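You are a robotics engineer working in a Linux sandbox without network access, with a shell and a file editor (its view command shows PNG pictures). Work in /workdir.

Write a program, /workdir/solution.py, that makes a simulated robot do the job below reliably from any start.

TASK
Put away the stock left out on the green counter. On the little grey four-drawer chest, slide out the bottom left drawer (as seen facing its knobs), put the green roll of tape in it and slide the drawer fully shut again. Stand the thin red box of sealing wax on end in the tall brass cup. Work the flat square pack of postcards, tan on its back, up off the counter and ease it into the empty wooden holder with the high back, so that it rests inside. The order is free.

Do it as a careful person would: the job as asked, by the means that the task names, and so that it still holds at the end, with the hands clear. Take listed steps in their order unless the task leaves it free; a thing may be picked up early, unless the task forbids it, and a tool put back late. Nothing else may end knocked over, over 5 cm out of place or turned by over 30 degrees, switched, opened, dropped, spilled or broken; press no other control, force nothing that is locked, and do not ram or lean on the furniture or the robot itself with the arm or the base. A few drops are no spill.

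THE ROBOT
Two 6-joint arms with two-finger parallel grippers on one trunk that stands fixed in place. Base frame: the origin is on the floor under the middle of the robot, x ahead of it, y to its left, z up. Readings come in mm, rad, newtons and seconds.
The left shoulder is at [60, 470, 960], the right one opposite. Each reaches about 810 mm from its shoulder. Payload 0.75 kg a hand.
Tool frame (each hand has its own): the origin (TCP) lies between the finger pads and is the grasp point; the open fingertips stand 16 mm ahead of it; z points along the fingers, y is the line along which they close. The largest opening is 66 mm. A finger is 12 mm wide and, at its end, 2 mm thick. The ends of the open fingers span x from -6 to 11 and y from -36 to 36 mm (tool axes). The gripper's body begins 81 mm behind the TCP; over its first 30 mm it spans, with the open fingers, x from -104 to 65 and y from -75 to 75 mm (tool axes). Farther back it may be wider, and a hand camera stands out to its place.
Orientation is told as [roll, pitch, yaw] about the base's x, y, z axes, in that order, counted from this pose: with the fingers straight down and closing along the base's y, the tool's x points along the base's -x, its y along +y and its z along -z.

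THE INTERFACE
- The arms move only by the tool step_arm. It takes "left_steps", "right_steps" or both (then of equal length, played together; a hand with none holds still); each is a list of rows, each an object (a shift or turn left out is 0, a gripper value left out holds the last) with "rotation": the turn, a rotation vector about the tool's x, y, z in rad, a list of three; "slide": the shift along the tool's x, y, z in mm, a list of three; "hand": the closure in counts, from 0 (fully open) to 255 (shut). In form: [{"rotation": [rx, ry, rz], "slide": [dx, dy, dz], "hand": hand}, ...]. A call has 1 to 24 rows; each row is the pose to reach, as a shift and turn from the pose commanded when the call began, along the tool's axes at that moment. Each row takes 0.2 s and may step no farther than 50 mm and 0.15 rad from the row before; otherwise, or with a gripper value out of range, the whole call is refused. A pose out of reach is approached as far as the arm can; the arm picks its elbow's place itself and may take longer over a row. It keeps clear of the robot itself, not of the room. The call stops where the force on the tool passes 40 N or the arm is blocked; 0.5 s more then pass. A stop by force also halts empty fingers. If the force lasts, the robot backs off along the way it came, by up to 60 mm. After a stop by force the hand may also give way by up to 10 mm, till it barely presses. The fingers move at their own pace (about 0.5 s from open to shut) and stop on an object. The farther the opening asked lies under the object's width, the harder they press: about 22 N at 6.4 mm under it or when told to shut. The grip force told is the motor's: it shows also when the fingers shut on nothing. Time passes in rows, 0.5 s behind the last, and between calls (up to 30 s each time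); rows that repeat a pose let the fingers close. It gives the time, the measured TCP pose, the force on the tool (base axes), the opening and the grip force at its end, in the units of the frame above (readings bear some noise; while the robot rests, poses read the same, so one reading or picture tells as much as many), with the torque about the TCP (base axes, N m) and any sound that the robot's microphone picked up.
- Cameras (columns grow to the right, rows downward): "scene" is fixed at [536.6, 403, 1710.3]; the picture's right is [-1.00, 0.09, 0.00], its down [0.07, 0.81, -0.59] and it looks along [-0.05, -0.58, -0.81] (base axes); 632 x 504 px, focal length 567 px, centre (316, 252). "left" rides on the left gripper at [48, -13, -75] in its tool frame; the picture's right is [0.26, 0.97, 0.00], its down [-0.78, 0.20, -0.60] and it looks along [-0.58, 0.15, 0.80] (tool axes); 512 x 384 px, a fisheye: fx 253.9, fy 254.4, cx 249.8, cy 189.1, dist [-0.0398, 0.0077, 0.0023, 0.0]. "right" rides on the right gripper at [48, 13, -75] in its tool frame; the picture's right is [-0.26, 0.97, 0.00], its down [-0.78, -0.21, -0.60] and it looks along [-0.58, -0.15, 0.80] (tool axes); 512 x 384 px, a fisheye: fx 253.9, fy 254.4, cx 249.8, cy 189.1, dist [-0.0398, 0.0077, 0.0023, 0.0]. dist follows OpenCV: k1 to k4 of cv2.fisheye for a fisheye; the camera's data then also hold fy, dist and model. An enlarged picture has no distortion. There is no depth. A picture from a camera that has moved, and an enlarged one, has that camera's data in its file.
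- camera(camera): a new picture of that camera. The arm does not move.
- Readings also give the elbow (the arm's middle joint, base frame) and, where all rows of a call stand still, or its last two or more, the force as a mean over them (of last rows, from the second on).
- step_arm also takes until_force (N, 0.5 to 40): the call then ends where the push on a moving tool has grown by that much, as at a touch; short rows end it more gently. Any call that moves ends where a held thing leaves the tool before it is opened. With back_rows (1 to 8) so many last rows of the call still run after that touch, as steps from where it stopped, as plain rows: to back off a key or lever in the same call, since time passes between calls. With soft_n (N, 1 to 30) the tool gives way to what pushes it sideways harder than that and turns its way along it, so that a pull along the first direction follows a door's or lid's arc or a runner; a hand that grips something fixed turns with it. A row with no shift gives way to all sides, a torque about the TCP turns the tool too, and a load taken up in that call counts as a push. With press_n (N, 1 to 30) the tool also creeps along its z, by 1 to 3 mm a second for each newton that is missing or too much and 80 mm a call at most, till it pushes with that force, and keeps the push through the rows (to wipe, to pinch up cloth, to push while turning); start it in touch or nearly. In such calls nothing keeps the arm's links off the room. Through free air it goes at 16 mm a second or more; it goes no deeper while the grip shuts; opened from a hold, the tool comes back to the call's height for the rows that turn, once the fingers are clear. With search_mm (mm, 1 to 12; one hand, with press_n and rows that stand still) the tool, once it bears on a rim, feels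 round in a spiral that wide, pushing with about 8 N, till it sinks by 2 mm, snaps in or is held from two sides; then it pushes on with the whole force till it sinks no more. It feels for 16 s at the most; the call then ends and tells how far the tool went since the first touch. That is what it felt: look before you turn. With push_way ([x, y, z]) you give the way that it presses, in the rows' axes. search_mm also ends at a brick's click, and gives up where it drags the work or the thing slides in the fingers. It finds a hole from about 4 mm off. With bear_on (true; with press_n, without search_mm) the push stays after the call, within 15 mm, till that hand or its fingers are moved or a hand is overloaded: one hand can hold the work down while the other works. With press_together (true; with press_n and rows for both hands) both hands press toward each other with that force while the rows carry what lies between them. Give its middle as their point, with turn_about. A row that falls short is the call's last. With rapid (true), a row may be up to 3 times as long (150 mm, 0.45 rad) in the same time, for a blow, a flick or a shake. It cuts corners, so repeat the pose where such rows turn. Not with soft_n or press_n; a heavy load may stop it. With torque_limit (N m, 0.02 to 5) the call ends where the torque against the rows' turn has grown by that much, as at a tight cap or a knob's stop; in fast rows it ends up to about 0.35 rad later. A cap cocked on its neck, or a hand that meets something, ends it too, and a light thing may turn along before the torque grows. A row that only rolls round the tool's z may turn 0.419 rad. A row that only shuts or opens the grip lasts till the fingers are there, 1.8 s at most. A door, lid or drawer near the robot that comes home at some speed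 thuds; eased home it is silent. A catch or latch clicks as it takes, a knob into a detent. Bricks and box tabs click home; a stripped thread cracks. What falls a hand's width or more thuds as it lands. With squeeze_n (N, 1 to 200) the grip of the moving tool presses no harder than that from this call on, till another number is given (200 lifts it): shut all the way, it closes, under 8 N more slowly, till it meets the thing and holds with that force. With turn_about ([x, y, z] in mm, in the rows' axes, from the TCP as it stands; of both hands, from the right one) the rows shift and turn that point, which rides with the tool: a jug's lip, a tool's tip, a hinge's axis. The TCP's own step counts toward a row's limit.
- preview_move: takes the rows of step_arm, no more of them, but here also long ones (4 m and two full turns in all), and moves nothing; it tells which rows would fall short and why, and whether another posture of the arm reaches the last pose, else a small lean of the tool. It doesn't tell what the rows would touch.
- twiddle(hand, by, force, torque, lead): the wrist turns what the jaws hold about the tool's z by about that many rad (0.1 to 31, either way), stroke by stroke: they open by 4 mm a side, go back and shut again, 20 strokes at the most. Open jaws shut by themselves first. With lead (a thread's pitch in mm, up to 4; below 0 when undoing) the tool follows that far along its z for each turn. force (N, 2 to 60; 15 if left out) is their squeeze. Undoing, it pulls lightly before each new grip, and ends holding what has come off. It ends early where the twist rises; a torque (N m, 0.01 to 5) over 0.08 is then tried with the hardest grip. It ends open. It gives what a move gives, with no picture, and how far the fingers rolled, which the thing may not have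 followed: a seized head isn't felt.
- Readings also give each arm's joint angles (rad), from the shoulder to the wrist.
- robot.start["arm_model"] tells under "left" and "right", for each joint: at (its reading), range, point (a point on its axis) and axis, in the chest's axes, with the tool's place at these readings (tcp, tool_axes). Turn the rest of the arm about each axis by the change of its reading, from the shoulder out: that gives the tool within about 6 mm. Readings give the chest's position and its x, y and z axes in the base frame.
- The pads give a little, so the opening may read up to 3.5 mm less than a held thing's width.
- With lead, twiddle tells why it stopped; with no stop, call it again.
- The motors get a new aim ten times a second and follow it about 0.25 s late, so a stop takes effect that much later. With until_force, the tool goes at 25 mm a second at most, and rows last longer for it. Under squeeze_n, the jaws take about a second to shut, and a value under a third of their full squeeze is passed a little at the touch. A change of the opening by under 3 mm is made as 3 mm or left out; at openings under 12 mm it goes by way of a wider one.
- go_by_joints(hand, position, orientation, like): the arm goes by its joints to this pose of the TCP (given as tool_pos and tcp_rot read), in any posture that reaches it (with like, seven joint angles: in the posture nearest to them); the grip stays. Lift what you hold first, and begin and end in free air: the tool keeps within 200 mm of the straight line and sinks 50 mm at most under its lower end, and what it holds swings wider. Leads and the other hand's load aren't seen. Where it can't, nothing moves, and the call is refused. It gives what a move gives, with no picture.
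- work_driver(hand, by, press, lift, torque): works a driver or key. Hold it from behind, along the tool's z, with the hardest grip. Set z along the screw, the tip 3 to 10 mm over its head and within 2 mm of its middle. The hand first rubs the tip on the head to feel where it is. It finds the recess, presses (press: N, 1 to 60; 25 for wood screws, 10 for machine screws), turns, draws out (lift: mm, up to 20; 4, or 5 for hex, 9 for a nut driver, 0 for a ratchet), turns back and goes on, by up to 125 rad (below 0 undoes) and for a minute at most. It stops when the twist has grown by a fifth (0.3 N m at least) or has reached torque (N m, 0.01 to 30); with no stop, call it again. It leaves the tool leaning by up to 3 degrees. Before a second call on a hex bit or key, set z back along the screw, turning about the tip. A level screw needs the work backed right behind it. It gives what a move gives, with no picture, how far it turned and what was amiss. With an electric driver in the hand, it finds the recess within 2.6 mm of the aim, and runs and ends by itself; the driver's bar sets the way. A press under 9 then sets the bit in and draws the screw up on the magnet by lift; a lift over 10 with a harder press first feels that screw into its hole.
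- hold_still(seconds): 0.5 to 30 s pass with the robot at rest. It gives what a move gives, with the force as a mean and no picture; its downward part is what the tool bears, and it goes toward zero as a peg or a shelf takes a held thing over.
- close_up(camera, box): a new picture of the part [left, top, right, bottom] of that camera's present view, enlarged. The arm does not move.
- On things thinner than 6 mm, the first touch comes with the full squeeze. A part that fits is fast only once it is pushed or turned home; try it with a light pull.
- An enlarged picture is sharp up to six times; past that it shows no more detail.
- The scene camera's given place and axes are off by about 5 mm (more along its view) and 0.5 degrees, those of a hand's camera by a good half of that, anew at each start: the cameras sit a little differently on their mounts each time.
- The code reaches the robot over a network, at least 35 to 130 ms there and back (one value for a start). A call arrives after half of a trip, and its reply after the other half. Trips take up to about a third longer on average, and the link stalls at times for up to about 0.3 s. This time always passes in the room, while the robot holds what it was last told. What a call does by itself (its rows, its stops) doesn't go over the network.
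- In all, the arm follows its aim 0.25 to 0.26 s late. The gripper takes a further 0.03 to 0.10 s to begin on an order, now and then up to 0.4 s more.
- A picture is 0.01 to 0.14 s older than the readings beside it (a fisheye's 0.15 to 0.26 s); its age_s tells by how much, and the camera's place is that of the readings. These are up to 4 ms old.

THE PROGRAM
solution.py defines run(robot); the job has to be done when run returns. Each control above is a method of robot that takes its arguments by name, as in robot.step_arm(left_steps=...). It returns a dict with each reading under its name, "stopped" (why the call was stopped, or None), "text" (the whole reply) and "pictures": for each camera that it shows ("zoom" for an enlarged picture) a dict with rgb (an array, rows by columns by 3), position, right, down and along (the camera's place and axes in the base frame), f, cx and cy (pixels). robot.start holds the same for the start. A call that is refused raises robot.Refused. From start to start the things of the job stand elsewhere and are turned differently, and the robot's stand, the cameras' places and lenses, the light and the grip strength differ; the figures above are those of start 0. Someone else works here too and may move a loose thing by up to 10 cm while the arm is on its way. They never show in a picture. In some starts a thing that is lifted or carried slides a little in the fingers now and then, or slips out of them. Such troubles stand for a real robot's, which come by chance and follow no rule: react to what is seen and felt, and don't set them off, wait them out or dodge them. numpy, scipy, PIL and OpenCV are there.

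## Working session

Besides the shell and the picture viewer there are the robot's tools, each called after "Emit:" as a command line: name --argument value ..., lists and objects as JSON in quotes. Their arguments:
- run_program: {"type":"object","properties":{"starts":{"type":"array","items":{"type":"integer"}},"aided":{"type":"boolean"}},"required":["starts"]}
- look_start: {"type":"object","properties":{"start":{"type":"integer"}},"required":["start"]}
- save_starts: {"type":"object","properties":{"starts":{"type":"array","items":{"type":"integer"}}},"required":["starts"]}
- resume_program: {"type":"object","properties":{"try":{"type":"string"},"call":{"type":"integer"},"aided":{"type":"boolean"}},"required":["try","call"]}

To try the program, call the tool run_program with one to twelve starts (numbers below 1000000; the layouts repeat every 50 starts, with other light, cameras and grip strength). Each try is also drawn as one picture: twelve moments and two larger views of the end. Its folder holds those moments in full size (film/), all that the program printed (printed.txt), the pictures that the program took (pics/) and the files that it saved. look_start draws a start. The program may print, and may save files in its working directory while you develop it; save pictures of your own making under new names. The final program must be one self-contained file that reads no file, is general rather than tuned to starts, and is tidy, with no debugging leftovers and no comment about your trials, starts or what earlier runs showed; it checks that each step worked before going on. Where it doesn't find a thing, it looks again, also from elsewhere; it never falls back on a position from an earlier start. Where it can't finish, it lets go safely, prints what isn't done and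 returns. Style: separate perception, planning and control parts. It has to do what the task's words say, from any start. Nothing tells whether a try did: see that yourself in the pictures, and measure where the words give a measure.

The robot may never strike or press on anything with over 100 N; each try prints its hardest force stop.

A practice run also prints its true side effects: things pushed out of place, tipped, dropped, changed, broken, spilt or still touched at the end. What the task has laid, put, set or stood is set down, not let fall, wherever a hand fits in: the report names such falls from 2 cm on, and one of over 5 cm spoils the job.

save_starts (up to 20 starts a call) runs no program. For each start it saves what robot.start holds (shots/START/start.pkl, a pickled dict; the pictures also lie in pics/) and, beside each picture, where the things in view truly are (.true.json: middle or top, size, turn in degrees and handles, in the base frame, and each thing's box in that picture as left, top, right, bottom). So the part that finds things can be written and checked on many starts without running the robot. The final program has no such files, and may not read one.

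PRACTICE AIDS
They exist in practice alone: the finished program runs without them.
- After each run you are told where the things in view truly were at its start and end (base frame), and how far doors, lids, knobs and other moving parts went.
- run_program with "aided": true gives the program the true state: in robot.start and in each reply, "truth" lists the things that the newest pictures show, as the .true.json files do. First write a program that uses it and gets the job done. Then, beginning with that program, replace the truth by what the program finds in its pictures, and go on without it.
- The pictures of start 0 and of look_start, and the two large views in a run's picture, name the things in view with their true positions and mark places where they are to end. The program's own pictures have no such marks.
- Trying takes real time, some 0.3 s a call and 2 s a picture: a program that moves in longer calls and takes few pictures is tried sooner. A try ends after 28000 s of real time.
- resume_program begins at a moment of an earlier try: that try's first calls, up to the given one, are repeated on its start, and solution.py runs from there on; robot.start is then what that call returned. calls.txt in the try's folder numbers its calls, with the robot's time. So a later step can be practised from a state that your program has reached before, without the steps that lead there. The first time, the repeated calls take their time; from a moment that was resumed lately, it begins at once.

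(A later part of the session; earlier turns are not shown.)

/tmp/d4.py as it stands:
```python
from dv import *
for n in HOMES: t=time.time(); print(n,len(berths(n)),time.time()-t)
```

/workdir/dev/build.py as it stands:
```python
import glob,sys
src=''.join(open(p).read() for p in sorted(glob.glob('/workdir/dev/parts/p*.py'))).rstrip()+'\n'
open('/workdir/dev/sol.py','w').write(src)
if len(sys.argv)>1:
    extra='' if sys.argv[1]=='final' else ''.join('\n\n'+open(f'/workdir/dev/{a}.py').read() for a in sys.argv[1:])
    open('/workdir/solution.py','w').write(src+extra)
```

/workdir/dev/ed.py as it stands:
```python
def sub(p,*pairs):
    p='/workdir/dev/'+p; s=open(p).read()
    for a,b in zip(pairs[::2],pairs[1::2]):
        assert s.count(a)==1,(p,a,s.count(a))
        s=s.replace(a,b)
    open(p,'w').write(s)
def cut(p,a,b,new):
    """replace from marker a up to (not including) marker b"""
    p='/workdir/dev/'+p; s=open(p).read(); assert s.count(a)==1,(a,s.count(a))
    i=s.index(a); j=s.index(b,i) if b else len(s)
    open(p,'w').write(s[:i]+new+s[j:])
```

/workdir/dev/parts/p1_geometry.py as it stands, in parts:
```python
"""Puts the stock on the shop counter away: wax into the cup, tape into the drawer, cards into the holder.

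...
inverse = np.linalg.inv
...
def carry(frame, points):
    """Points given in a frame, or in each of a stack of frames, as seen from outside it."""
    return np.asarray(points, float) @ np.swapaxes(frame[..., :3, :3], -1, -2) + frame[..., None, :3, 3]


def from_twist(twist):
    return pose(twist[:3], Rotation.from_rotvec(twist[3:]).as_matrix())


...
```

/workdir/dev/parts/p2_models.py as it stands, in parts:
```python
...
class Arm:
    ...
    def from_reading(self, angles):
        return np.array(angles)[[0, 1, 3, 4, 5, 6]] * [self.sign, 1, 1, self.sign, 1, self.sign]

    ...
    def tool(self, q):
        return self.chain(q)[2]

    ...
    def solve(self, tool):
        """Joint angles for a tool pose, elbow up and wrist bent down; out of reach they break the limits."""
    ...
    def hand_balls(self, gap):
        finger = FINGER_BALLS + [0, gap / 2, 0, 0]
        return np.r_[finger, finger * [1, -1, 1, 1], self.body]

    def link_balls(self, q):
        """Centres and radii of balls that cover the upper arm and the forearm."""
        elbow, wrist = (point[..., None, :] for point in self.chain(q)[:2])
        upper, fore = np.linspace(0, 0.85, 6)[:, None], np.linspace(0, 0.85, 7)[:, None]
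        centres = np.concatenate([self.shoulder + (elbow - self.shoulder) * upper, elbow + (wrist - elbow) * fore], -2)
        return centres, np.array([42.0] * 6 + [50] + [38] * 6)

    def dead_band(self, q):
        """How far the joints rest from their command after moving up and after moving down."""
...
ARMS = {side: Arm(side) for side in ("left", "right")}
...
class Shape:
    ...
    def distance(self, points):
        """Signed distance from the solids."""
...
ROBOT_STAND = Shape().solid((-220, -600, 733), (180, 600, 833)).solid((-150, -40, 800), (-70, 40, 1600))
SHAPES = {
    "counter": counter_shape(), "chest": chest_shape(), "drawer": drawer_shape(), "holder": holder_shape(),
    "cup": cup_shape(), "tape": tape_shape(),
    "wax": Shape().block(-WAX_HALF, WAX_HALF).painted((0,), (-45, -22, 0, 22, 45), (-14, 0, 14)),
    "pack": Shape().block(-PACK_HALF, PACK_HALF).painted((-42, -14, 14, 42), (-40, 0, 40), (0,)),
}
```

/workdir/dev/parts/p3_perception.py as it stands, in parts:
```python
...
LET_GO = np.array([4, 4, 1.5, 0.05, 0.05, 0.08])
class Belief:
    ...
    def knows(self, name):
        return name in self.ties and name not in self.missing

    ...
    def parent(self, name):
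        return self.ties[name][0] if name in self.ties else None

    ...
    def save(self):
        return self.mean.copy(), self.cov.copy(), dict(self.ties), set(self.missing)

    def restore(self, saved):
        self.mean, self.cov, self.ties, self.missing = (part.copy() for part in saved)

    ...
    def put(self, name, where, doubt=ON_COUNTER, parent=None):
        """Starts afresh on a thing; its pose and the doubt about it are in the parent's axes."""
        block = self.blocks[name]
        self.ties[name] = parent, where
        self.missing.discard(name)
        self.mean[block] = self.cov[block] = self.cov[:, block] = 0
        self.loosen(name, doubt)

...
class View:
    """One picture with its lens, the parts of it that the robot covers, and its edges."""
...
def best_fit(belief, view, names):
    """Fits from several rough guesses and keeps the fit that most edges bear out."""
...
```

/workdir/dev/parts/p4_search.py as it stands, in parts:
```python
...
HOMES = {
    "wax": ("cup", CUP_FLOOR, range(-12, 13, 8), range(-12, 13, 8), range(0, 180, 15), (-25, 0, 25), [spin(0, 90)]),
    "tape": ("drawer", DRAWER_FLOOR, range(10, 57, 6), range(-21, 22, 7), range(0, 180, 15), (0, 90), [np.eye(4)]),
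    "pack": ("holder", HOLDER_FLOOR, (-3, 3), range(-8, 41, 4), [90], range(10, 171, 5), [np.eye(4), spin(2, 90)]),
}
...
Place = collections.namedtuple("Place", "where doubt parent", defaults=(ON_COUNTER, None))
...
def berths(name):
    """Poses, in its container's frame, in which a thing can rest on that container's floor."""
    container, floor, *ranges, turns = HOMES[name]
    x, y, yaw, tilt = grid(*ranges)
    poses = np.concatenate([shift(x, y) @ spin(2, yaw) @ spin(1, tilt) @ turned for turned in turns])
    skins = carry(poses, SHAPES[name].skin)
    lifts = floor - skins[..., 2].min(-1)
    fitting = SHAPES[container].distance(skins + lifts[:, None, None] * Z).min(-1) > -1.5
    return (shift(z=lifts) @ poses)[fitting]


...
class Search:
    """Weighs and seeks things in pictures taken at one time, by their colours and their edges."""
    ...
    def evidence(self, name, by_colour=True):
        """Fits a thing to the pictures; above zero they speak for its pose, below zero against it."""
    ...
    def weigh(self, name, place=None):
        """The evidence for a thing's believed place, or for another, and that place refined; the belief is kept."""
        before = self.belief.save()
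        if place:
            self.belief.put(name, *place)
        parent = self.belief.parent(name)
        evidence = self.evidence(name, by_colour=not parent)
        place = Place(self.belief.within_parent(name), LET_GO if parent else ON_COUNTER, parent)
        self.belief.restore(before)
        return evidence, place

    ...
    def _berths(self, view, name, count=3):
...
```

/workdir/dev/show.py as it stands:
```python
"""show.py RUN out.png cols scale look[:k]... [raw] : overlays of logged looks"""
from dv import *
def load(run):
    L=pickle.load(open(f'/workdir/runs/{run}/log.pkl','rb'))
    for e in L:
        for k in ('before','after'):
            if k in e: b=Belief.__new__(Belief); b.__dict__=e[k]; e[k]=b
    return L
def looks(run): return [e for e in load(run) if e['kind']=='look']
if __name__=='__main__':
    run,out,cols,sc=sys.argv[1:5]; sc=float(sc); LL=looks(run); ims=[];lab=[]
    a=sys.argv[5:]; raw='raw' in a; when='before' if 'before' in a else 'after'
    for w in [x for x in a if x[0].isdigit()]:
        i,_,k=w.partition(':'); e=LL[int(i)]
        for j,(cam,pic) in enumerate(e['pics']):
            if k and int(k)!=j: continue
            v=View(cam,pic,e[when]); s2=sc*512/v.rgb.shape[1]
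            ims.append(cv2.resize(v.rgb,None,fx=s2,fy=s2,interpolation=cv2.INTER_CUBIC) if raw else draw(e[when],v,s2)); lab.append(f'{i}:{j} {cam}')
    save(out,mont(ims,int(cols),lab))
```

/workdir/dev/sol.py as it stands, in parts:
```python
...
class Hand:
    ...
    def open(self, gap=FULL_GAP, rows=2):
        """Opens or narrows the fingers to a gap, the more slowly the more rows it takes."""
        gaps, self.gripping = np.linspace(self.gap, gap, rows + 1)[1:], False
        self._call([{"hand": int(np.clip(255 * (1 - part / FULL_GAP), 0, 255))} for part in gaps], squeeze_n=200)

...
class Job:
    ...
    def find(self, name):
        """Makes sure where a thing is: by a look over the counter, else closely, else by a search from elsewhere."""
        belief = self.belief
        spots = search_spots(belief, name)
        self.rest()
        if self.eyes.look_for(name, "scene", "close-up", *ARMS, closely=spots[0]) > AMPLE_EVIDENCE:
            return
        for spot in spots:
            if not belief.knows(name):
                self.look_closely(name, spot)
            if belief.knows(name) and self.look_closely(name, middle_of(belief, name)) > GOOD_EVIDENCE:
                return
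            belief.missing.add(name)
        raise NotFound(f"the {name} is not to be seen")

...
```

```bash
cd /workdir/dev; python3 - <<'E'
from ed import *
sub('parts/p4_search.py','''    fitting = SHAPES[container].distance(skins + lifts[:, None, None] * Z).min(-1) > -1.5
''','''    fitting = SHAPES[container].distance(skins + (lifts[:, None, None] + 3) * Z).min(-1) > 1.5
''')
E
python3 build.py; ./py /tmp/d4.py; cat > /tmp/d5.py <<'E'
from show import *
import copy
for r in ['011_start8','012_start0','012_start3','012_start4','012_start5']:
    LL=looks(r); out=[]
    for name,(cont,*_) in HOMES.items():
        after=[e for e in LL if name in e['stowed']]
        if not after: continue
        e=after[0]
        # an earlier two-camera look near the empty container
        em=[x for x in LL[:e['i']] if x['fn']=='take_in' and len(x['pics'])==2 and x['after'].knows(cont)]
        for tag,x in (('in',e),('empty',em[-1]),('empty',em[-2])):
            b=copy.deepcopy(x['after'])
            if tag=='empty' and b.parent(name) is None: b.missing.add(name)
            vs=[View(c,p,b) for c,p in x['pics']]; S=Search(b,vs); t=time.time()
            pl=[p for v in vs for p in S._berths(v,name)]; res=[]
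            for p in pl:
                sv=b.save(); b.put(name,*p); a=S.evidence(name,False); b.restore(sv); b.put(name,*p); c=S.evidence(name,True); b.restore(sv); res.append((a,c))
            m=np.max(res,0) if res else [0,0]
            out.append(f'{name}/{tag} {m[0]:.2f} {m[1]:.2f}')
        out.append(f'({time.time()-t:.0f}s) |')
    print(r,*out)
E
./py /tmp/d5.py
```

```text
wax 184 0.011609077453613281
tape 260 0.049956321716308594
pack 760 0.09767866134643555
011_start8 wax/in 0.25 0.25 wax/empty 0.05 -0.02 wax/empty 0.01 0.00 (0s) | tape/in 0.22 0.22 tape/empty 0.09 0.09 tape/empty 0.04 0.04 (1s) | pack/in 0.85 0.85 pack/empty 0.06 -0.01 pack/empty -0.01 -0.01 (1s) |
012_start0 wax/in 0.34 0.34 wax/empty -0.00 -0.00 wax/empty 0.00 0.00 (0s) | tape/in 0.21 0.21 tape/empty -0.02 -0.08 tape/empty 0.03 0.03 (1s) | pack/in 0.63 0.46 pack/empty 0.05 -0.18 pack/empty 0.00 0.00 (0s) |
012_start3 wax/in 0.12 0.10 wax/empty -0.03 -0.08 wax/empty 0.00 0.00 (0s) | tape/in 0.30 0.30 tape/empty -0.02 -0.09 tape/empty 0.07 0.02 (1s) |
012_start4 wax/in 0.08 0.05 wax/empty -0.02 -0.13 wax/empty 0.00 0.00 (0s) | tape/in 0.13 0.13 tape/empty 0.05 0.05 tape/empty 0.06 0.03 (0s) | pack/in 0.85 0.85 pack/empty 0.23 0.13 pack/empty 0.10 -0.02 (1s) |
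012_start5 wax/in 0.09 0.09 wax/empty -0.01 -0.02 wax/empty 0.02 0.02 (0s) | tape/in 0.26 0.26 tape/empty 0.00 0.00 tape/empty -0.01 -0.05 (0s) |
```

```bash
cd /workdir/dev; python3 - <<'E'
from ed import *
sub('parts/p4_search.py','''        evidence = self.evidence(name, by_colour=not parent)
''','''        for view in self.views if parent else ():
            best_fit(self.belief, view, [name])
        evidence = self.evidence(name)
''')
E
python3 build.py; cat > /tmp/d5.py <<'E'
from show import *
import copy
for r in ['011_start8','012_start0','012_start3','012_start4','012_start5']:
    LL=looks(r); out=[]
    for name,(cont,*_) in HOMES.items():
        after=[e for e in LL if name in e['stowed']]
        if not after: continue
        e=after[0]
        em=[x for x in LL[:e['i']] if x['fn']=='take_in' and len(x['pics'])==2 and x['after'].knows(cont)]
        for tag,x in (('in',e),('empty',em[-1]),('empty',em[-2])):
            b=copy.deepcopy(x['after']); own=''
            if tag=='empty' and b.parent(name) is None: b.missing.add(name)
            vs=[View(c,p,b) for c,p in x['pics']]; S=Search(b,vs); t=time.time()
            if tag=='in': own='own %.2f'%S.weigh(name,Place(inverse(b[cont])@x['before'][name],LET_GO,cont))[0]
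            m=max([S.weigh(name,p)[0] for v in vs for p in S._berths(v,name)]+[0])
            out.append(f'{name}/{tag} {own} {m:.2f}')
        out.append(f'({time.time()-t:.0f}s) |')
    print(r,*out)
E
./py /tmp/d5.py
```

```text
011_start8 wax/in own 0.64 0.64 wax/empty  0.03 wax/empty  0.01 (1s) | tape/in own 0.07 0.32 tape/empty  0.09 tape/empty  0.04 (1s) | pack/in own 0.85 0.86 pack/empty  0.00 pack/empty  0.00 (2s) |
012_start0 wax/in own 0.35 0.47 wax/empty  0.00 wax/empty  0.00 (0s) | tape/in own 0.29 0.55 tape/empty  0.00 tape/empty  0.14 (1s) | pack/in own 0.04 0.52 pack/empty  0.00 pack/empty  0.00 (0s) |
012_start3 wax/in own 0.46 0.48 wax/empty  0.00 wax/empty  0.00 (0s) | tape/in own -0.03 0.39 tape/empty  0.00 tape/empty  0.10 (1s) |
012_start4 wax/in own 0.43 0.66 wax/empty  0.02 wax/empty  0.00 (0s) | tape/in own 0.00 0.55 tape/empty  0.05 tape/empty  0.15 (0s) | pack/in own 0.87 0.84 pack/empty  0.15 pack/empty  0.00 (2s) |
012_start5 wax/in own 0.29 0.15 wax/empty  0.00 wax/empty  0.03 (1s) | tape/in own 0.04 0.27 tape/empty  0.00 tape/empty  0.00 (0s) |
```

```bash
cd /workdir/dev; python3 build.py harness main; cat > sm.py <<'E'
"""sm.py RUNPREFIX : short summary of runs"""
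import sys,glob,re
for pre in sys.argv[1:]:
  for d in sorted(glob.glob(f'/workdir/runs/{pre}*'),key=lambda d:int(d.split('start')[-1])):
    o=[]
    try: L=open(d+'/out.txt').read().split('\n')
    except OSError: continue
    for i,l in enumerate(L):
        m=re.match(r'== (look_closely|make_handy|give_up|put_down|drag_pack) ?(\w*)',l)
        if m: o.append(m[1].replace('look_closely','near')+':'+m[2])
        if l.startswith('SETBACK'): o.append(f'[{i}]!'+l[8:70])
        m=re.match(r'PLAN (.*): (-?\d+) ',l)
        if m and (int(m[2])<97 and 'tape into' not in m[1] or int(m[2])<8): o.append(f'{m[1]}={m[2]}')
        if l.startswith('Traceback'): o.append('CRASH')
        if l.startswith('  !') and 'None' in l: o.append(f'[{i}]'+l[4:90])
    print(d.split('/')[-1],' | '.join(o))
E
cat > tl.py <<'E'
"""tl.py RUN from to : compact log lines"""
import sys,re
L=open(f'/workdir/runs/{sys.argv[1]}/out.txt').read().split('\n')
for i in range(int(sys.argv[2]),min(int(sys.argv[3]),len(L))):
    l=re.sub(r' +',' ',L[i]).replace('[ ','[').replace("'",'').replace(' 1. ]',']')
    if len(sys.argv)>4: l=re.sub(r' (?!'+sys.argv[4]+r')[a-z]{2}\[[-0-9,]*\]','',l)
    print(i,l[:190])
E
```

```text
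(no output)
```

Emit:
run_program --starts '[1,2,5,13]' --aided true

```text
start 1: the program ran to its end; ended at 321 s after 197 calls; force stops 0; side effects: none; picture: runs/013_start1/film.png
truly, at the start (base frame, mm): third small drawer middle [547.0, -32.0, 888.0], slid to 0.0 (shut 0.0, open 50.0); washi tape roll middle [261.0, 10.0, 867.0], turned -54.0 degrees; third small drawer tray top [547.0, -32.0, 868.0], turned -90.0 degrees; sealing wax box middle [358.0, 168.0, 883.0], turned -177.0 degrees; postcard pack middle [262.0, -209.0, 863.0], turned -90.0 degrees; postcard box top [500.0, -239.0, 865.0], turned 18.0 degrees; first small drawer middle [547.0, -32.0, 953.0], slid to 0.0 (shut 0.0, open 50.0); brass cup middle [536.0, 139.0, 910.0], turned 126.0 degrees; cash key middle [451.0, 347.0, 965.0], slid to -0.0 (shut 0.0, open 3.0); second small drawer middle [547.0, -108.0, 953.0], slid to 0.0 (shut 0.0, open 50.0); small drawer chest middle [550.0, -70.0, 927.0], turned -90.0 degrees; add key middle [493.0, 347.0, 965.0], slid to -0.0 (shut 0.0, open 3.0); postcard box middle [500.0, -239.0, 901.0], turned 18.0 degrees; three key middle [451.0, 392.0, 965.0], slid to -0.0 (shut 0.0, open 3.0); fourth small drawer middle [547.0, -108.0, 888.0], slid to 0.0 (shut 0.0, open 50.0); clear key middle [535.0, 347.0, 965.0], slid to -0.0 (shut 0.0, open 3.0)
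truly, at the end (base frame, mm): third small drawer middle [495.0, -33.0, 888.0], slid to 50.0 (shut 0.0, open 50.0); washi tape roll middle [497.0, -40.0, 890.0], turned -99.0 degrees; sealing wax box middle [535.0, 140.0, 918.0], turned -78.0 degrees; postcard pack middle [489.0, -206.0, 916.0], turned -162.0 degrees; postcard box top [500.0, -239.0, 865.0], turned 18.0 degrees; cash key middle [451.0, 347.0, 965.0], slid to -0.0 (shut 0.0, open 3.0); three key middle [451.0, 392.0, 965.0], slid to -0.0 (shut 0.0, open 3.0); two dollar coin middle [372.0, 372.0, 876.0], turned -90.0 degrees; zero key middle [409.0, 470.0, 965.0], slid to -0.0 (shut 0.0, open 3.0); two key middle [451.0, 431.0, 965.0], slid to -0.0 (shut 0.0, open 3.0); add key middle [493.0, 347.0, 965.0], slid to -0.0 (shut 0.0, open 3.0); six key middle [493.0, 392.0, 965.0], slid to -0.0 (shut 0.0, open 3.0); one key middle [451.0, 470.0, 965.0], slid to -0.0 (shut 0.0, open 3.0); five key middle [493.0, 431.0, 965.0], slid to -0.0 (shut 0.0, open 3.0); clear key middle [535.0, 347.0, 965.0], slid to -0.0 (shut 0.0, open 3.0); nine key middle [535.0, 392.0, 965.0], slid to -0.0 (shut 0.0, open 3.0)
truly, parts that move: third small drawer slides from 0 (shut) to 50 (open) mm: 0 at the start, 0 to 50 on the way, 50 at the end; first small drawer slides from 0 (shut) to 50 (open) mm: 0 at the start, 0 to 0 on the way, 0 at the end; cash key slides from 0 (shut) to 3 (open) mm: -0 at the start, -0 to -0 on the way, -0 at the end; second small drawer slides from 0 (shut) to 50 (open) mm: 0 at the start, 0 to 0 on the way, 0 at the end; add key slides from 0 (shut) to 3 (open) mm: -0 at the start, -0 to -0 on the way, -0 at the end; three key slides from 0 (shut) to 3 (open) mm: -0 at the start, -0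 to -0 on the way, -0 at the end; fourth small drawer slides from 0 (shut) to 50 (open) mm: 0 at the start, 0 to 0 on the way, 0 at the end; clear key slides from 0 (shut) to 3 (open) mm: -0 at the start, -0 to -0 on the way, -0 at the end
Setback: there is no room to take the knob.
Setback: there is no room to take the knob.
Setback: there is no room to take the knob.
Setback: there is no room to take the knob.
Setback: there is no room to take the knob.
Setback: there is no room to take the knob.
Setback: there is no room to take the knob.
Setback: there is no room to take the knob.
Not done: the drawer shut.

start 2: the program ran to its end; ended at 709 s after 368 calls; force stops 2, the hardest at 40 N; side effects: none; picture: runs/013_start2/film.png
truly, at the start (base frame, mm): third small drawer middle [597.0, -32.0, 888.0], slid to 0.0 (shut 0.0, open 50.0); washi tape roll middle [347.0, 11.0, 867.0], turned -131.0 degrees; third small drawer tray top [597.0, -32.0, 868.0], turned -90.0 degrees; sealing wax box middle [349.0, 186.0, 883.0], turned -84.0 degrees; brass cup top [574.0, 230.0, 864.0], turned 77.0 degrees; postcard pack middle [312.0, -209.0, 863.0], turned -90.0 degrees; postcard box top [572.0, -332.0, 865.0], turned 177.0 degrees; cash key middle [501.0, 347.0, 965.0], slid to -0.0 (shut 0.0, open 3.0); second small drawer middle [597.0, -108.0, 953.0], slid to 0.0 (shut 0.0, open 50.0); first small drawer middle [597.0, -32.0, 953.0], slid to 0.0 (shut 0.0, open 50.0); add key middle [543.0, 347.0, 965.0], slid to -0.0 (shut 0.0, open 3.0); brass cup middle [574.0, 230.0, 910.0], turned 77.0 degrees; three key middle [501.0, 392.0, 965.0], slid to -0.0 (shut 0.0, open 3.0); small drawer chest middle [600.0, -70.0, 927.0], turned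 -90.0 degrees; fourth small drawer middle [597.0, -108.0, 888.0], slid to 0.0 (shut 0.0, open 50.0); clear key middle [585.0, 347.0, 965.0], slid to -0.0 (shut 0.0, open 3.0)
truly, at the end (base frame, mm): third small drawer middle [550.0, -34.0, 888.0], slid to 50.0 (shut 0.0, open 50.0); washi tape roll middle [563.0, -43.0, 890.0], turned 88.0 degrees; third small drawer tray top [550.0, -34.0, 868.0], turned -90.0 degrees; sealing wax box middle [570.0, 230.0, 918.0], turned 91.0 degrees; brass cup top [574.0, 230.0, 864.0], turned 77.0 degrees; postcard pack middle [371.0, -257.0, 863.0], turned -86.0 degrees; postcard box top [572.0, -332.0, 865.0], turned 177.0 degrees; cash key middle [501.0, 347.0, 965.0], slid to -0.0 (shut 0.0, open 3.0); three key middle [501.0, 392.0, 965.0], slid to -0.0 (shut 0.0, open 3.0); zero key middle [459.0, 470.0, 965.0], slid to -0.0 (shut 0.0, open 3.0); two key middle [501.0, 431.0, 965.0], slid to -0.0 (shut 0.0, open 3.0); add key middle [543.0, 347.0, 965.0], slid to -0.0 (shut 0.0, open 3.0); cash drawer middle [483.0, 469.0, 889.0], slid to 0.0 (shut 0.0, open 170.0); clear key middle [585.0, 347.0, 965.0], slid to -0.0 (shut 0.0, open 3.0); nine key middle [585.0, 392.0, 965.0], slid to -0.0 (shut 0.0, open 3.0); brass cup middle [574.0, 230.0, 910.0], turned 77.0 degrees
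truly, parts that move: third small drawer slides from 0 (shut) to 50 (open) mm: 0 at the start, 0 to 50 on the way, 50 at the end; cash key slides from 0 (shut) to 3 (open) mm: -0 at the start, -0 to -0 on the way, -0 at the end; second small drawer slides from 0 (shut) to 50 (open) mm: 0 at the start, 0 to 0.2 on the way, 0.1 at the end; first small drawer slides from 0 (shut) to 50 (open) mm: 0 at the start, 0 to 0.1 on the way, 0.1 at the end; add key slides from 0 (shut) to 3 (open) mm: -0 at the start, -0 to -0 on the way, -0 at the end; three key slides from 0 (shut) to 3 (open) mm: -0 at the start, -0 to -0 on the way, -0 at the end; fourth small drawer slides from 0 (shut) to 50 (open) mm: 0 at the start, 0 to 0 on the way, 0 at the end; clear key slides from 0 (shut) to 3 (open) mm: -0 at the start, -0 to -0 on the way, -0 at the end
Setback: there is no room to take the knob.
Setback: there is no room to take the knob.
Setback: there is no room to take the knob.
Setback: there is no room to take the knob.
Setback: the pack has moved.
Setback: the pack has slipped out.
Setback: the pack has slipped out.
Setback: the pack has slipped out.
Setback: there is no room to take the knob.
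Setback: there is no room to take the knob.
Setback: there is no room to take the knob.
Setback: there is no room to take the knob.
Setback: the right arm has no free way.
Setback: the right arm cannot reach.
Setback: the right arm was stopped: stopped in row 12 (right hand): the force on the tool passed its limit at 40 N (the readings are from after the stop); the commanded pose is now the measured one.
Setback: the right arm cannot reach.
Not done: the drawer shut.
Not done: the postcards in the holder.

start 5: the program ran to its end; ended at 407 s after 232 calls; force stops 0; side effects: none; picture: runs/013_start5/film.png
truly, at the start (base frame, mm): third small drawer middle [597.0, -32.0, 888.0], slid to 0.0 (shut 0.0, open 50.0); washi tape roll middle [306.0, 28.0, 867.0], turned 118.0 degrees; third small drawer tray top [597.0, -32.0, 868.0], turned -90.0 degrees; sealing wax box middle [342.0, 153.0, 883.0], turned 173.0 degrees; postcard pack middle [312.0, -209.0, 863.0], turned -90.0 degrees; postcard box top [470.0, -275.0, 865.0], turned -106.0 degrees; postcard box middle [470.0, -275.0, 901.0], turned -106.0 degrees; second small drawer middle [597.0, -108.0, 953.0], slid to 0.0 (shut 0.0, open 50.0); cash key middle [501.0, 347.0, 965.0], slid to -0.0 (shut 0.0, open 3.0); first small drawer middle [597.0, -32.0, 953.0], slid to 0.0 (shut 0.0, open 50.0); brass cup middle [548.0, 236.0, 910.0], turned 27.0 degrees; small drawer chest middle [600.0, -70.0, 927.0], turned -90.0 degrees; add key middle [543.0, 347.0, 965.0], slid to -0.0 (shut 0.0, open 3.0); fourth small drawer middle [597.0, -108.0, 888.0], slid to 0.0 (shut 0.0, open 50.0); three key middle [501.0, 392.0, 965.0], slid to -0.0 (shut 0.0, open 3.0); six key middle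 [543.0, 392.0, 965.0], slid to -0.0 (shut 0.0, open 3.0)
truly, at the end (base frame, mm): third small drawer middle [545.0, -33.0, 888.0], slid to 50.0 (shut 0.0, open 50.0); washi tape roll middle [554.0, -40.0, 890.0], turned 63.0 degrees; third small drawer tray top [546.0, -33.0, 868.0], turned -89.0 degrees; sealing wax box middle [549.0, 237.0, 918.0], turned -54.0 degrees; brass cup top [548.0, 236.0, 864.0], turned 27.0 degrees; postcard pack middle [503.0, -285.0, 916.0], turned 74.0 degrees; postcard box top [470.0, -275.0, 865.0], turned -106.0 degrees; cash key middle [501.0, 347.0, 965.0], slid to -0.0 (shut 0.0, open 3.0); three key middle [501.0, 392.0, 965.0], slid to -0.0 (shut 0.0, open 3.0); zero key middle [459.0, 470.0, 965.0], slid to -0.0 (shut 0.0, open 3.0); postcard box middle [470.0, -275.0, 901.0], turned -106.0 degrees; two key middle [501.0, 431.0, 965.0], slid to -0.0 (shut 0.0, open 3.0); add key middle [543.0, 347.0, 965.0], slid to -0.0 (shut 0.0, open 3.0); one key middle [501.0, 470.0, 965.0], slid to -0.0 (shut 0.0, open 3.0); six key middle [543.0, 392.0, 965.0], slid to -0.0 (shut 0.0, open 3.0); five key middle [543.0, 431.0, 965.0], slid to -0.0 (shut 0.0, open 3.0)
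truly, parts that move: third small drawer slides from 0 (shut) to 50 (open) mm: 0 at the start, 0 to 50 on the way, 50 at the end; second small drawer slides from 0 (shut) to 50 (open) mm: 0 at the start, 0 to 0 on the way, 0 at the end; cash key slides from 0 (shut) to 3 (open) mm: -0 at the start, -0 to -0 on the way, -0 at the end; first small drawer slides from 0 (shut) to 50 (open) mm: 0 at the start, 0 to 0 on the way, 0 at the end; add key slides from 0 (shut) to 3 (open) mm: -0 at the start, -0 to -0 on the way, -0 at the end; fourth small drawer slides from 0 (shut) to 50 (open) mm: 0 at the start, 0 to 0 on the way, 0 at the end; three key slides from 0 (shut) to 3 (open) mm: -0 at the start, -0 to -0 on the way, -0 at the end; six key slides from 0 (shut) to 3 (open) mm: -0 at the start, -0 to -0 on the way, -0 at the end
Setback: the tape has moved.
Setback: there is no room to take the knob.
Setback: there is no room to take the knob.
Setback: there is no room to take the knob.
Setback: there is no room to take the knob.
Setback: there is no room to take the knob.
Setback: there is no room to take the knob.
Setback: there is no room to take the knob.
Setback: there is no room to take the knob.
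Not done: the drawer shut.

start 13: the program ran to its end; ended at 346 s after 201 calls; force stops 0; side effects: none; picture: runs/013_start13/film.png
truly, at the start (base frame, mm): third small drawer middle [597.0, -32.0, 888.0], slid to 0.0 (shut 0.0, open 50.0); washi tape roll middle [317.0, 89.0, 867.0], turned 122.0 degrees; third small drawer tray top [597.0, -32.0, 868.0], turned -90.0 degrees; sealing wax box middle [465.0, 252.0, 883.0], turned -101.0 degrees; postcard pack middle [312.0, -209.0, 863.0], turned -90.0 degrees; postcard box top [553.0, -246.0, 865.0], turned -19.0 degrees; cash key middle [501.0, 347.0, 965.0], slid to -0.0 (shut 0.0, open 3.0); brass cup middle [581.0, 97.0, 910.0], turned -91.0 degrees; first small drawer middle [597.0, -32.0, 953.0], slid to 0.0 (shut 0.0, open 50.0); second small drawer middle [597.0, -108.0, 953.0], slid to 0.0 (shut 0.0, open 50.0); add key middle [543.0, 347.0, 965.0], slid to -0.0 (shut 0.0, open 3.0); postcard box middle [553.0, -246.0, 901.0], turned -19.0 degrees; three key middle [501.0, 392.0, 965.0], slid to -0.0 (shut 0.0, open 3.0); small drawer chest middle [600.0, -70.0, 927.0], turned -90.0 degrees; fourth small drawer middle [597.0, -108.0, 888.0], slid to 0.0 (shut 0.0, open 50.0); clear key middle [585.0, 347.0, 965.0], slid to -0.0 (shut 0.0, open 3.0)
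truly, at the end (base frame, mm): third small drawer middle [597.0, -32.0, 888.0], slid to -0.0 (shut 0.0, open 50.0); third small drawer tray top [598.0, -32.0, 868.0], turned -90.0 degrees; sealing wax box middle [580.0, 96.0, 918.0], turned -87.0 degrees; brass cup top [581.0, 97.0, 864.0], turned -91.0 degrees; postcard pack middle [565.0, -214.0, 915.0], turned -19.0 degrees; postcard box top [553.0, -246.0, 865.0], turned -19.0 degrees; cash key middle [501.0, 347.0, 965.0], slid to -0.0 (shut 0.0, open 3.0); zero key middle [459.0, 470.0, 965.0], slid to -0.0 (shut 0.0, open 3.0); add key middle [543.0, 347.0, 965.0], slid to -0.0 (shut 0.0, open 3.0); six key middle [543.0, 392.0, 965.0], slid to -0.0 (shut 0.0, open 3.0); cash drawer middle [483.0, 469.0, 889.0], slid to 0.0 (shut 0.0, open 170.0); clear key middle [585.0, 347.0, 965.0], slid to -0.0 (shut 0.0, open 3.0); nine key middle [585.0, 392.0, 965.0], slid to -0.0 (shut 0.0, open 3.0); postcard box middle [553.0, -246.0, 901.0], turned -19.0 degrees; seven key middle [585.0, 470.0, 965.0], slid to -0.0 (shut 0.0, open 3.0); cash register middle [550.0, 470.0, 960.0], turned -90.0 degrees
truly, parts that move: third small drawer slides from 0 (shut) to 50 (open) mm: 0 at the start, 0 to 50 on the way, -0 at the end; cash key slides from 0 (shut) to 3 (open) mm: -0 at the start, -0 to -0 on the way, -0 at the end; first small drawer slides from 0 (shut) to 50 (open) mm: 0 at the start, 0 to 0 on the way, 0 at the end; second small drawer slides from 0 (shut) to 50 (open) mm: 0 at the start, 0 to 0 on the way, 0 at the end; add key slides from 0 (shut) to 3 (open) mm: -0 at the start, -0 to -0 on the way, -0 at the end; three key slides from 0 (shut) to 3 (open) mm: -0 at the start, -0 to -0 on the way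, -0 at the end; fourth small drawer slides from 0 (shut) to 50 (open) mm: 0 at the start, 0 to 0 on the way, 0 at the end; clear key slides from 0 (shut) to 3 (open) mm: -0 at the start, -0 to -0 on the way, -0 at the end
```

```bash
cd /workdir/dev; python3 sm.py 013
```

```text
013_start1 near:cup | give_up:tape | near:tape | [162]!there is no room to take the knob | [163]!there is no room to take the knob | [168]!there is no room to take the knob | [169]!there is no room to take the knob | [174]!there is no room to take the knob | [175]!there is no room to take the knob | [180]!there is no room to take the knob | [181]!there is no room to take the knob | near:holder | [243]!there is no room to take the knob | [244]!there is no room to take the knob | [249]!there is no room to take the knob | [250]!there is no room to take the knob | [255]!there is no room to take the knob | [256]!there is no room to take the knob | [261]!there is no room to take the knob | [262]!there is no room to take the knob
013_start2 [143]!there is no room to take the knob | [144]!there is no room to take the knob | [149]!there is no room to take the knob | [150]!there is no room to take the knob | [155]!there is no room to take the knob | [156]!there is no room to take the knob | [161]!there is no room to take the knob | [162]!there is no room to take the knob | [175]!the pack has moved | take the pack=96 | [189]157 step_arm None ["right hand out of reach, approached as far as the arm can: row 14  | [211]!the pack has slipped out | give_up:pack | [227]195 step_arm None ['right hand out of reach, approached as far as the arm can: row 4 ( | [249]!the pack has slipped out | give_up:pack | [265]233 step_arm None ['right hand out of reach, approached as far as the arm can: row 7 ( | [287]!the pack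 has slipped out | give_up:pack | [291]268 step_arm None ['right hand out of reach, approached as far as the arm can: row 7 ( | [295]269 step_arm None ['right hand out of reach, approached as far as the arm can: row 1 ( | [302]!there is no room to take the knob | [303]!there is no room to take the knob | [308]!there is no room to take the knob | [309]!there is no room to take the knob | [314]!there is no room to take the knob | [315]!there is no room to take the knob | [320]!there is no room to take the knob | [321]!there is no room to take the knob | [332]!the right arm has no free way | [345]296 step_arm None ['right hand out of reach, approached as far as the arm can: row 11  | [353]312 step_arm None ['right hand out of reach, approached as far as the arm can: row 11  | [354]313 step_arm None ['right hand out of reach, approached as far as the arm can: row 2 ( | [355]314 step_arm None ['right hand out of reach, approached as far as the arm can: row 2 ( | [356]315 step_arm None ['right hand out of reach, approached as far as the arm can: row 2 ( | [357]316 step_arm None ['right hand out of reach, approached as far as the arm can: row 2 ( | [358]317 step_arm None ['right hand out of reach, approached as far as the arm can: row 2 ( | [359]318 step_arm None ['right hand out of reach, approached as far as the arm can: row 2 ( | [360]319 step_arm None ['right hand out of reach, approached as far as the arm can: row 2 ( | [362]320 step_arm None ['right hand out of reach, approached as far as the arm can: row 2 ( | [363]321 step_arm None ['right hand out of reach, approached as far as the arm can: row 2 ( | [364]322 step_arm None ['right hand out of reach, approached as far as the arm can: row 2 ( | [365]323 step_arm None ['right hand out of reach, approached as far as the arm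 can: row 2 ( | [366]324 step_arm None ['right hand out of reach, approached as far as the arm can: row 2 ( | [367]325 step_arm None ['right hand out of reach, approached as far as the arm can: row 2 ( | [368]326 step_arm None ['right hand out of reach, approached as far as the arm can: row 2 ( | [369]327 step_arm None ['right hand out of reach, approached as far as the arm can: row 2 ( | [370]328 step_arm None ['right hand out of reach, approached as far as the arm can: row 2 ( | [372]329 step_arm None ['right hand out of reach, approached as far as the arm can: row 3 ( | [376]!the right arm cannot reach | [378]!the right arm cannot reach | [382]332 step_arm None ['right hand out of reach, approached as far as the arm can: row 1 ( | [393]!the right arm was stopped: stopped in row 12 (right hand): the | [408]359 step_arm None ["right hand out of reach, approached as far as the arm can: row 9 ( | [409]360 step_arm None ["right hand out of reach, approached as far as the arm can: row 1 ( | [412]!the right arm cannot reach | [414]364 step_arm None ["right hand out of reach, approached as far as the arm can: row 11  | [418]366 step_arm None ["right hand out of reach, approached as far as the arm can: row 2 (
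013_start5 [87]!the tape has moved | [155]!there is no room to take the knob | [156]!there is no room to take the knob | [161]!there is no room to take the knob | [162]!there is no room to take the knob | [167]!there is no room to take the knob | [168]!there is no room to take the knob | [173]!there is no room to take the knob | [174]!there is no room to take the knob | near:holder | near:holder | near:holder | near:holder | near:holder | near:holder | near:holder | near:holder | near:holder | near:holder | near:holder | near:holder | [290]!there is no room to take the knob | [291]!there is no room to take the knob | [296]!there is no room to take the knob | [297]!there is no room to take the knob | [302]!there is no room to take the knob | [303]!there is no room to take the knob | [308]!there is no room to take the knob | [309]!there is no room to take the knob
013_start13 near:cup | [19]!there is no room to stand the wax in the cup | make_handy:wax | [21]!there is no room to lift the wax | stand the wax in the cup=73 | stand the wax in the cup=90 | stand the wax in the cup=94 | near:holder
```

```bash
cd /workdir/dev; python3 tl.py 013_start2 168 213 pa; grep -m3 "out of reach" ../runs/013_start2/out.txt | cut -c1-600
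```

```text
168 look 48 call 139 take_in [scene, scene, left, right] 2.7s {holder: 0.82} pa[-3,1,1]
169 == with_room pack (call 139)
170 PLAN take the pack: 101 [right, -90, -90, -5, 30, -1, -8] 2.6s
171 == peel_pack right (call 139)
172 == reach pack right (call 139)
173  r 141 rows 19 to [234.1 -199.1 887.9] err [-0.4 2.4 1.2] F [2. 2. 5.] gap 36.0 
174 look 49 call 143 take_in [right, scene] 3.6s {pack: 0.96} pa[-3,0,1]
175 SETBACK the pack has moved
176 == recover (call 143)
177  r 144 rows 9 to [211. -196. 933.7] err [-0.1 0.7 0.9] F [3. -1. -11.] gap 36.0 touch
178 == stow_pack (call 144)
179 == find pack (call 144)
180 PLAN rest the arm: 160 [260, 290, 1100] 0.0s
181  r 145 rows 16 to [261. -290.6 1098.8] err [-0.2 -2.6 0.8] F [1. 3. -8.] gap 36.0 
182 look 50 call 150 take_in [scene, scene, left, right] 3.7s {pack: 1.72} pa[-3,1,1]
183 == find holder (call 150)
184 look 51 call 154 take_in [scene, scene, left, right] 3.9s {holder: 0.85} pa[-2,1,1]
185 == with_room pack (call 154)
186 PLAN take the pack: 96 [right, 90, 90, 36, 9, -1, 12] 2.1s
187 == peel_pack right (call 154)
188 == reach pack right (call 154)
189  ! 157 step_arm None ["right hand out of reach, approached as far as the arm can: row 14 (row 14: the arm would meet the robots body; short by 8.0 mm and 0.052 rad)"]
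190  r 157 rows 27 to [298.7 -294.9 871.9] err [-32.9 60.3 58.8] F [8. 4. 9.] gap 28.0 
191 look 52 call 159 take_in [right, scene] 0.2s {} pa[-3,1,1]
192  r 160 rows 16 to [315.3 -279.1 867.9] err [-42. 68.7 62. ] F [-5. -3. 7.] gap 28.0 
193  r 161 rows 1 to [315.3 -279.1 867.9] err [-38.6 66. 61. ] F [2. 5. -6.] gap 28.0 
194  r 162 rows 1 to [315.3 -279.1 867.9] err [-37.8 63.1 60.1] F [6. 6. 9.] gap 28.0 
195  r 163 rows 1 to [315.3 -279.1 867.9] err [-34.9 58.8 57.4] F [5. 2. 1.] gap 28.0 
196  r 164 rows 1 to [315.3 -279.1 867.9] err [-33.3 55.3 55.5] F [7. 4. 7.] gap 28.0 
197 look 53 call 165 take_in [right] 0.1s {} pa[-3,1,1]
198  r 166 rows 22 to [326. -270. 866.5] err [-42. 66.5 54. ] F [-3. -3. 8.] gap 28.0 
199  r 167 rows 1 to [326. -270. 866.5] err [-36. 55.8 53. ] F [4. 6. 5.] gap 28.0 
200  r 168 rows 1 to [326. -270. 866.5] err [-34.7 51.8 52.2] F [6. 6. 9.] gap 28.0 
201  r 169 rows 1 to [326. -270. 866.5] err [-33.2 49.1 51.1] F [2. 5. 2.] gap 28.0 
202  r 170 rows 1 to [326. -270. 866.5] err [-32.3 45.4 49. ] F [6. 1. -1.] gap 28.0 
203 look 54 call 171 take_in [right] 0.1s {} pa[-3,1,1]
204  r 172 rows 19 to [326.2 -269.8 867.2] err [-24.7 49.5 52.9] F [-2. -5. 9.] gap 28.0 
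205  r 173 rows 1 to [326.2 -269.8 867.2] err [-30.9 40.7 39.1] F [2. 5. 0.] gap 27.9 
206  r 174 rows 1 to [326.2 -269.8 867.2] err [-28.3 40. 40.5] F [-3. -4. 11.] gap 28.0 
207  r 175 rows 1 to [326.2 -269.8 867.2] err [-26.2 37.7 40.2] F [4. 5. 2.] gap 28.0 
208  r 176 rows 1 to [326.2 -269.8 867.2] err [-23.8 35.1 40.2] F [3. 4. 4.] gap 28.0 
209 == shut 6 (call 176)
210  gap 0.0
211 SETBACK the pack has slipped out
212  r 178 rows 13 to [326.5 -270. 878.9] err [-40.7 44. 25.8] F [6. 1. 2.] gap 0.0 touch
  ! 157 step_arm None ["right hand out of reach, approached as far as the arm can: row 14 (row 14: the arm would meet the robot's body; short by 8.0 mm and 0.052 rad)"]
  ! 195 step_arm None ['right hand out of reach, approached as far as the arm can: row 4 (row 4: joint 4 at its end (1 is at the shoulder); short by 8.0 mm and 0.052 rad)']
  ! 233 step_arm None ['right hand out of reach, approached as far as the arm can: row 7 (row 7: joint 5 at its end (1 is at the shoulder); short by 9.0 mm and 0.122 rad)']
```

View /workdir/runs/013_start2/film.png

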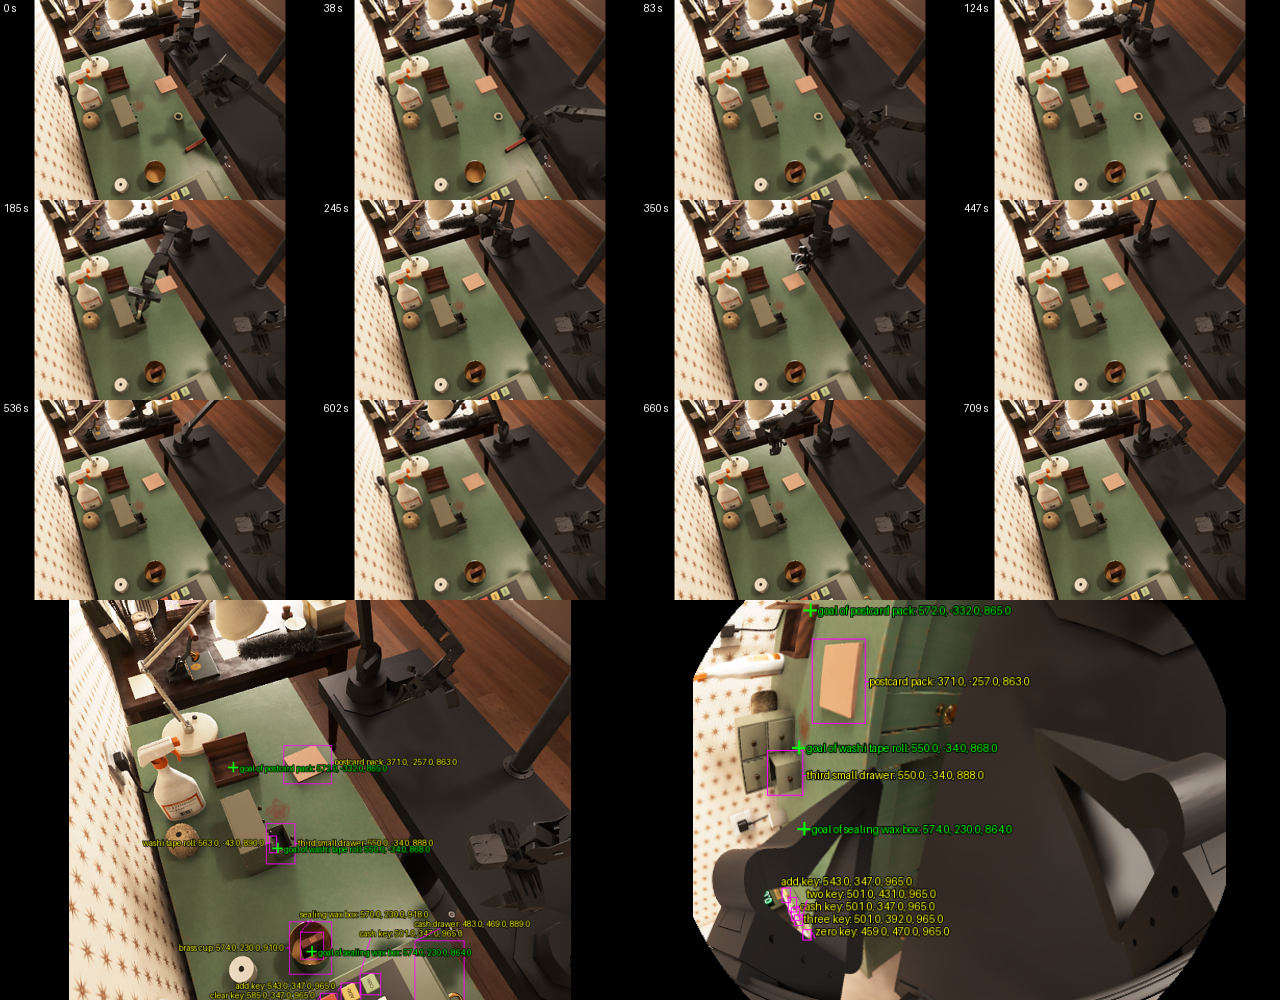

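```bash
cd /workdir/dev; cat > /tmp/d6.py <<'E'
from show import *
L=load('013_start2'); LL=[e for e in L if e['kind']=='look']
print([tuple(e['after']['counter'][:2,3].round().astype(int).tolist()) for e in LL[:52:4]], LL[51]['after']['counter'][:3])
b=LL[51]['after']; C=[e for e in L if e['kind']=='call']; arm=ARMS['right']
e=[c for c in C if c['n']==157][0]; print(e['r']['text'][-420:]); print(e['r'].keys())
qe=arm.from_reading(e['r']['right_joint angles']); print(qe)
# commands: chain from call 156
prev=[c for c in C if c['n']==156][0]; q=arm.from_reading(prev['r']['right_joint angles']); print(len(prev['kw']['right_steps']),q)
T=arm.tool(q-arm.dead_band(q).mean(0))
for i,r in enumerate(e['kw']['right_steps']):
    P=T@from_twist(np.r_[r['slide'],r['rotation']]); q=arm.solve(P); hb=arm.hand_balls(28); c,rad=arm.link_balls(q)
    d=ROBOT_STAND.distance(carry(P,hb[:,:3]))-hb[:,3]; dl=ROBOT_STAND.distance(c)-rad
    if i>9: print(i+1,P[:3,3],q,'hand',d.min().round(),hb[d.argmin()],'link',dl.min().round(),dl.argmin())
E
./py /tmp/d6.py
```

```text
[(282, -631), (278, -629), (280, -631), (279, -630), (279, -630), (279, -630), (280, -629), (281, -629), (281, -629), (282, -629), (280, -629), (279, -630), (279, -630)] [[   1.     -0.     -0.    279.69]
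 [   0.      1.     -0.   -629.18]
 [   0.      0.      1.    860.03]]
orce: 0.1
right_joint angles: [0.497, 0.428, 0.0, 2.892, 2.485, 1.756, -1.456]
right_elbow: [217.2, -384.8, 1207.9]
right hand out of reach, approached as far as the arm can: row 14 (row 14: the arm would meet the robot's body; short by 8.0 mm and 0.052 rad)
right joints allow a turn about the tool's z of: [0.0, -1.571]
chest position: [-0.0, 0.0, 960.0]
chest axes: [[1.0, 0.0, 0.0], [0.0, 1.0, 0.0], [0.0, 0.0, 1.0]]
dict_keys(['stopped', 'text', 'clock', 'left_tool_pos', 'left_tcp_rot', 'left_ft_force', 'left_wrist_torque', 'left_opening', 'left_grip_force', 'left_joint angles', 'left_elbow', 'right_tool_pos', 'right_tcp_rot', 'right_ft_force', 'right_wrist_torque', 'right_opening', 'right_grip_force', 'right_joint angles', 'right_elbow', 'right hand out of reach, approached as far as the arm can', "right joints allow a turn about the tool's z of", 'chest position', 'chest axes', 'truth'])
[ 0.5   0.43  2.89  2.48  1.76 -1.46]
24 [ 0.61  0.15  2.61  1.68  1.63 -0.87]
11 [ 236.51 -205.19  945.7 ] [ 0.52  0.34  2.83  2.33  1.71 -1.34] hand 27.0 [  0. -55. -97.  26.] link 85.0 0
12 [ 244.82 -212.69  938.84] [ 0.51  0.36  2.85  2.4   1.72 -1.39] hand 24.0 [  0. -55. -97.  26.] link 85.0 0
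13 [ 252.05 -221.93  931.52] [ 0.5   0.38  2.88  2.45  1.72 -1.43] hand 21.0 [  0. -55. -97.  26.] link 85.0 0
14 [ 259.29 -231.17  924.21] [ 0.49  0.4   2.9   2.51  1.73 -1.47] hand 18.0 [  0. -55. -97.  26.] link 85.0 0
15 [ 269.8  -242.33  910.82] [ 0.49  0.44  2.91  2.59  1.74 -1.5 ] hand 14.0 [  0. -55. -97.  26.] link 85.0 12
16 [ 278.94 -254.88  897.18] [ 0.48  0.49  2.92  2.67  1.76 -1.53] hand 11.0 [  0. -55. -97.  26.] link 79.0 12
17 [ 286.61 -268.74  883.53] [ 0.47  0.54  2.93  2.75  1.78 -1.56] hand 9.0 [  0. -55. -97.  26.] link 74.0 12
18 [ 292.74 -283.77  870.09] [ 0.47  0.59  2.94  2.82  1.79 -1.6 ] hand 9.0 [  0. -55. -97.  26.] link 69.0 12
```

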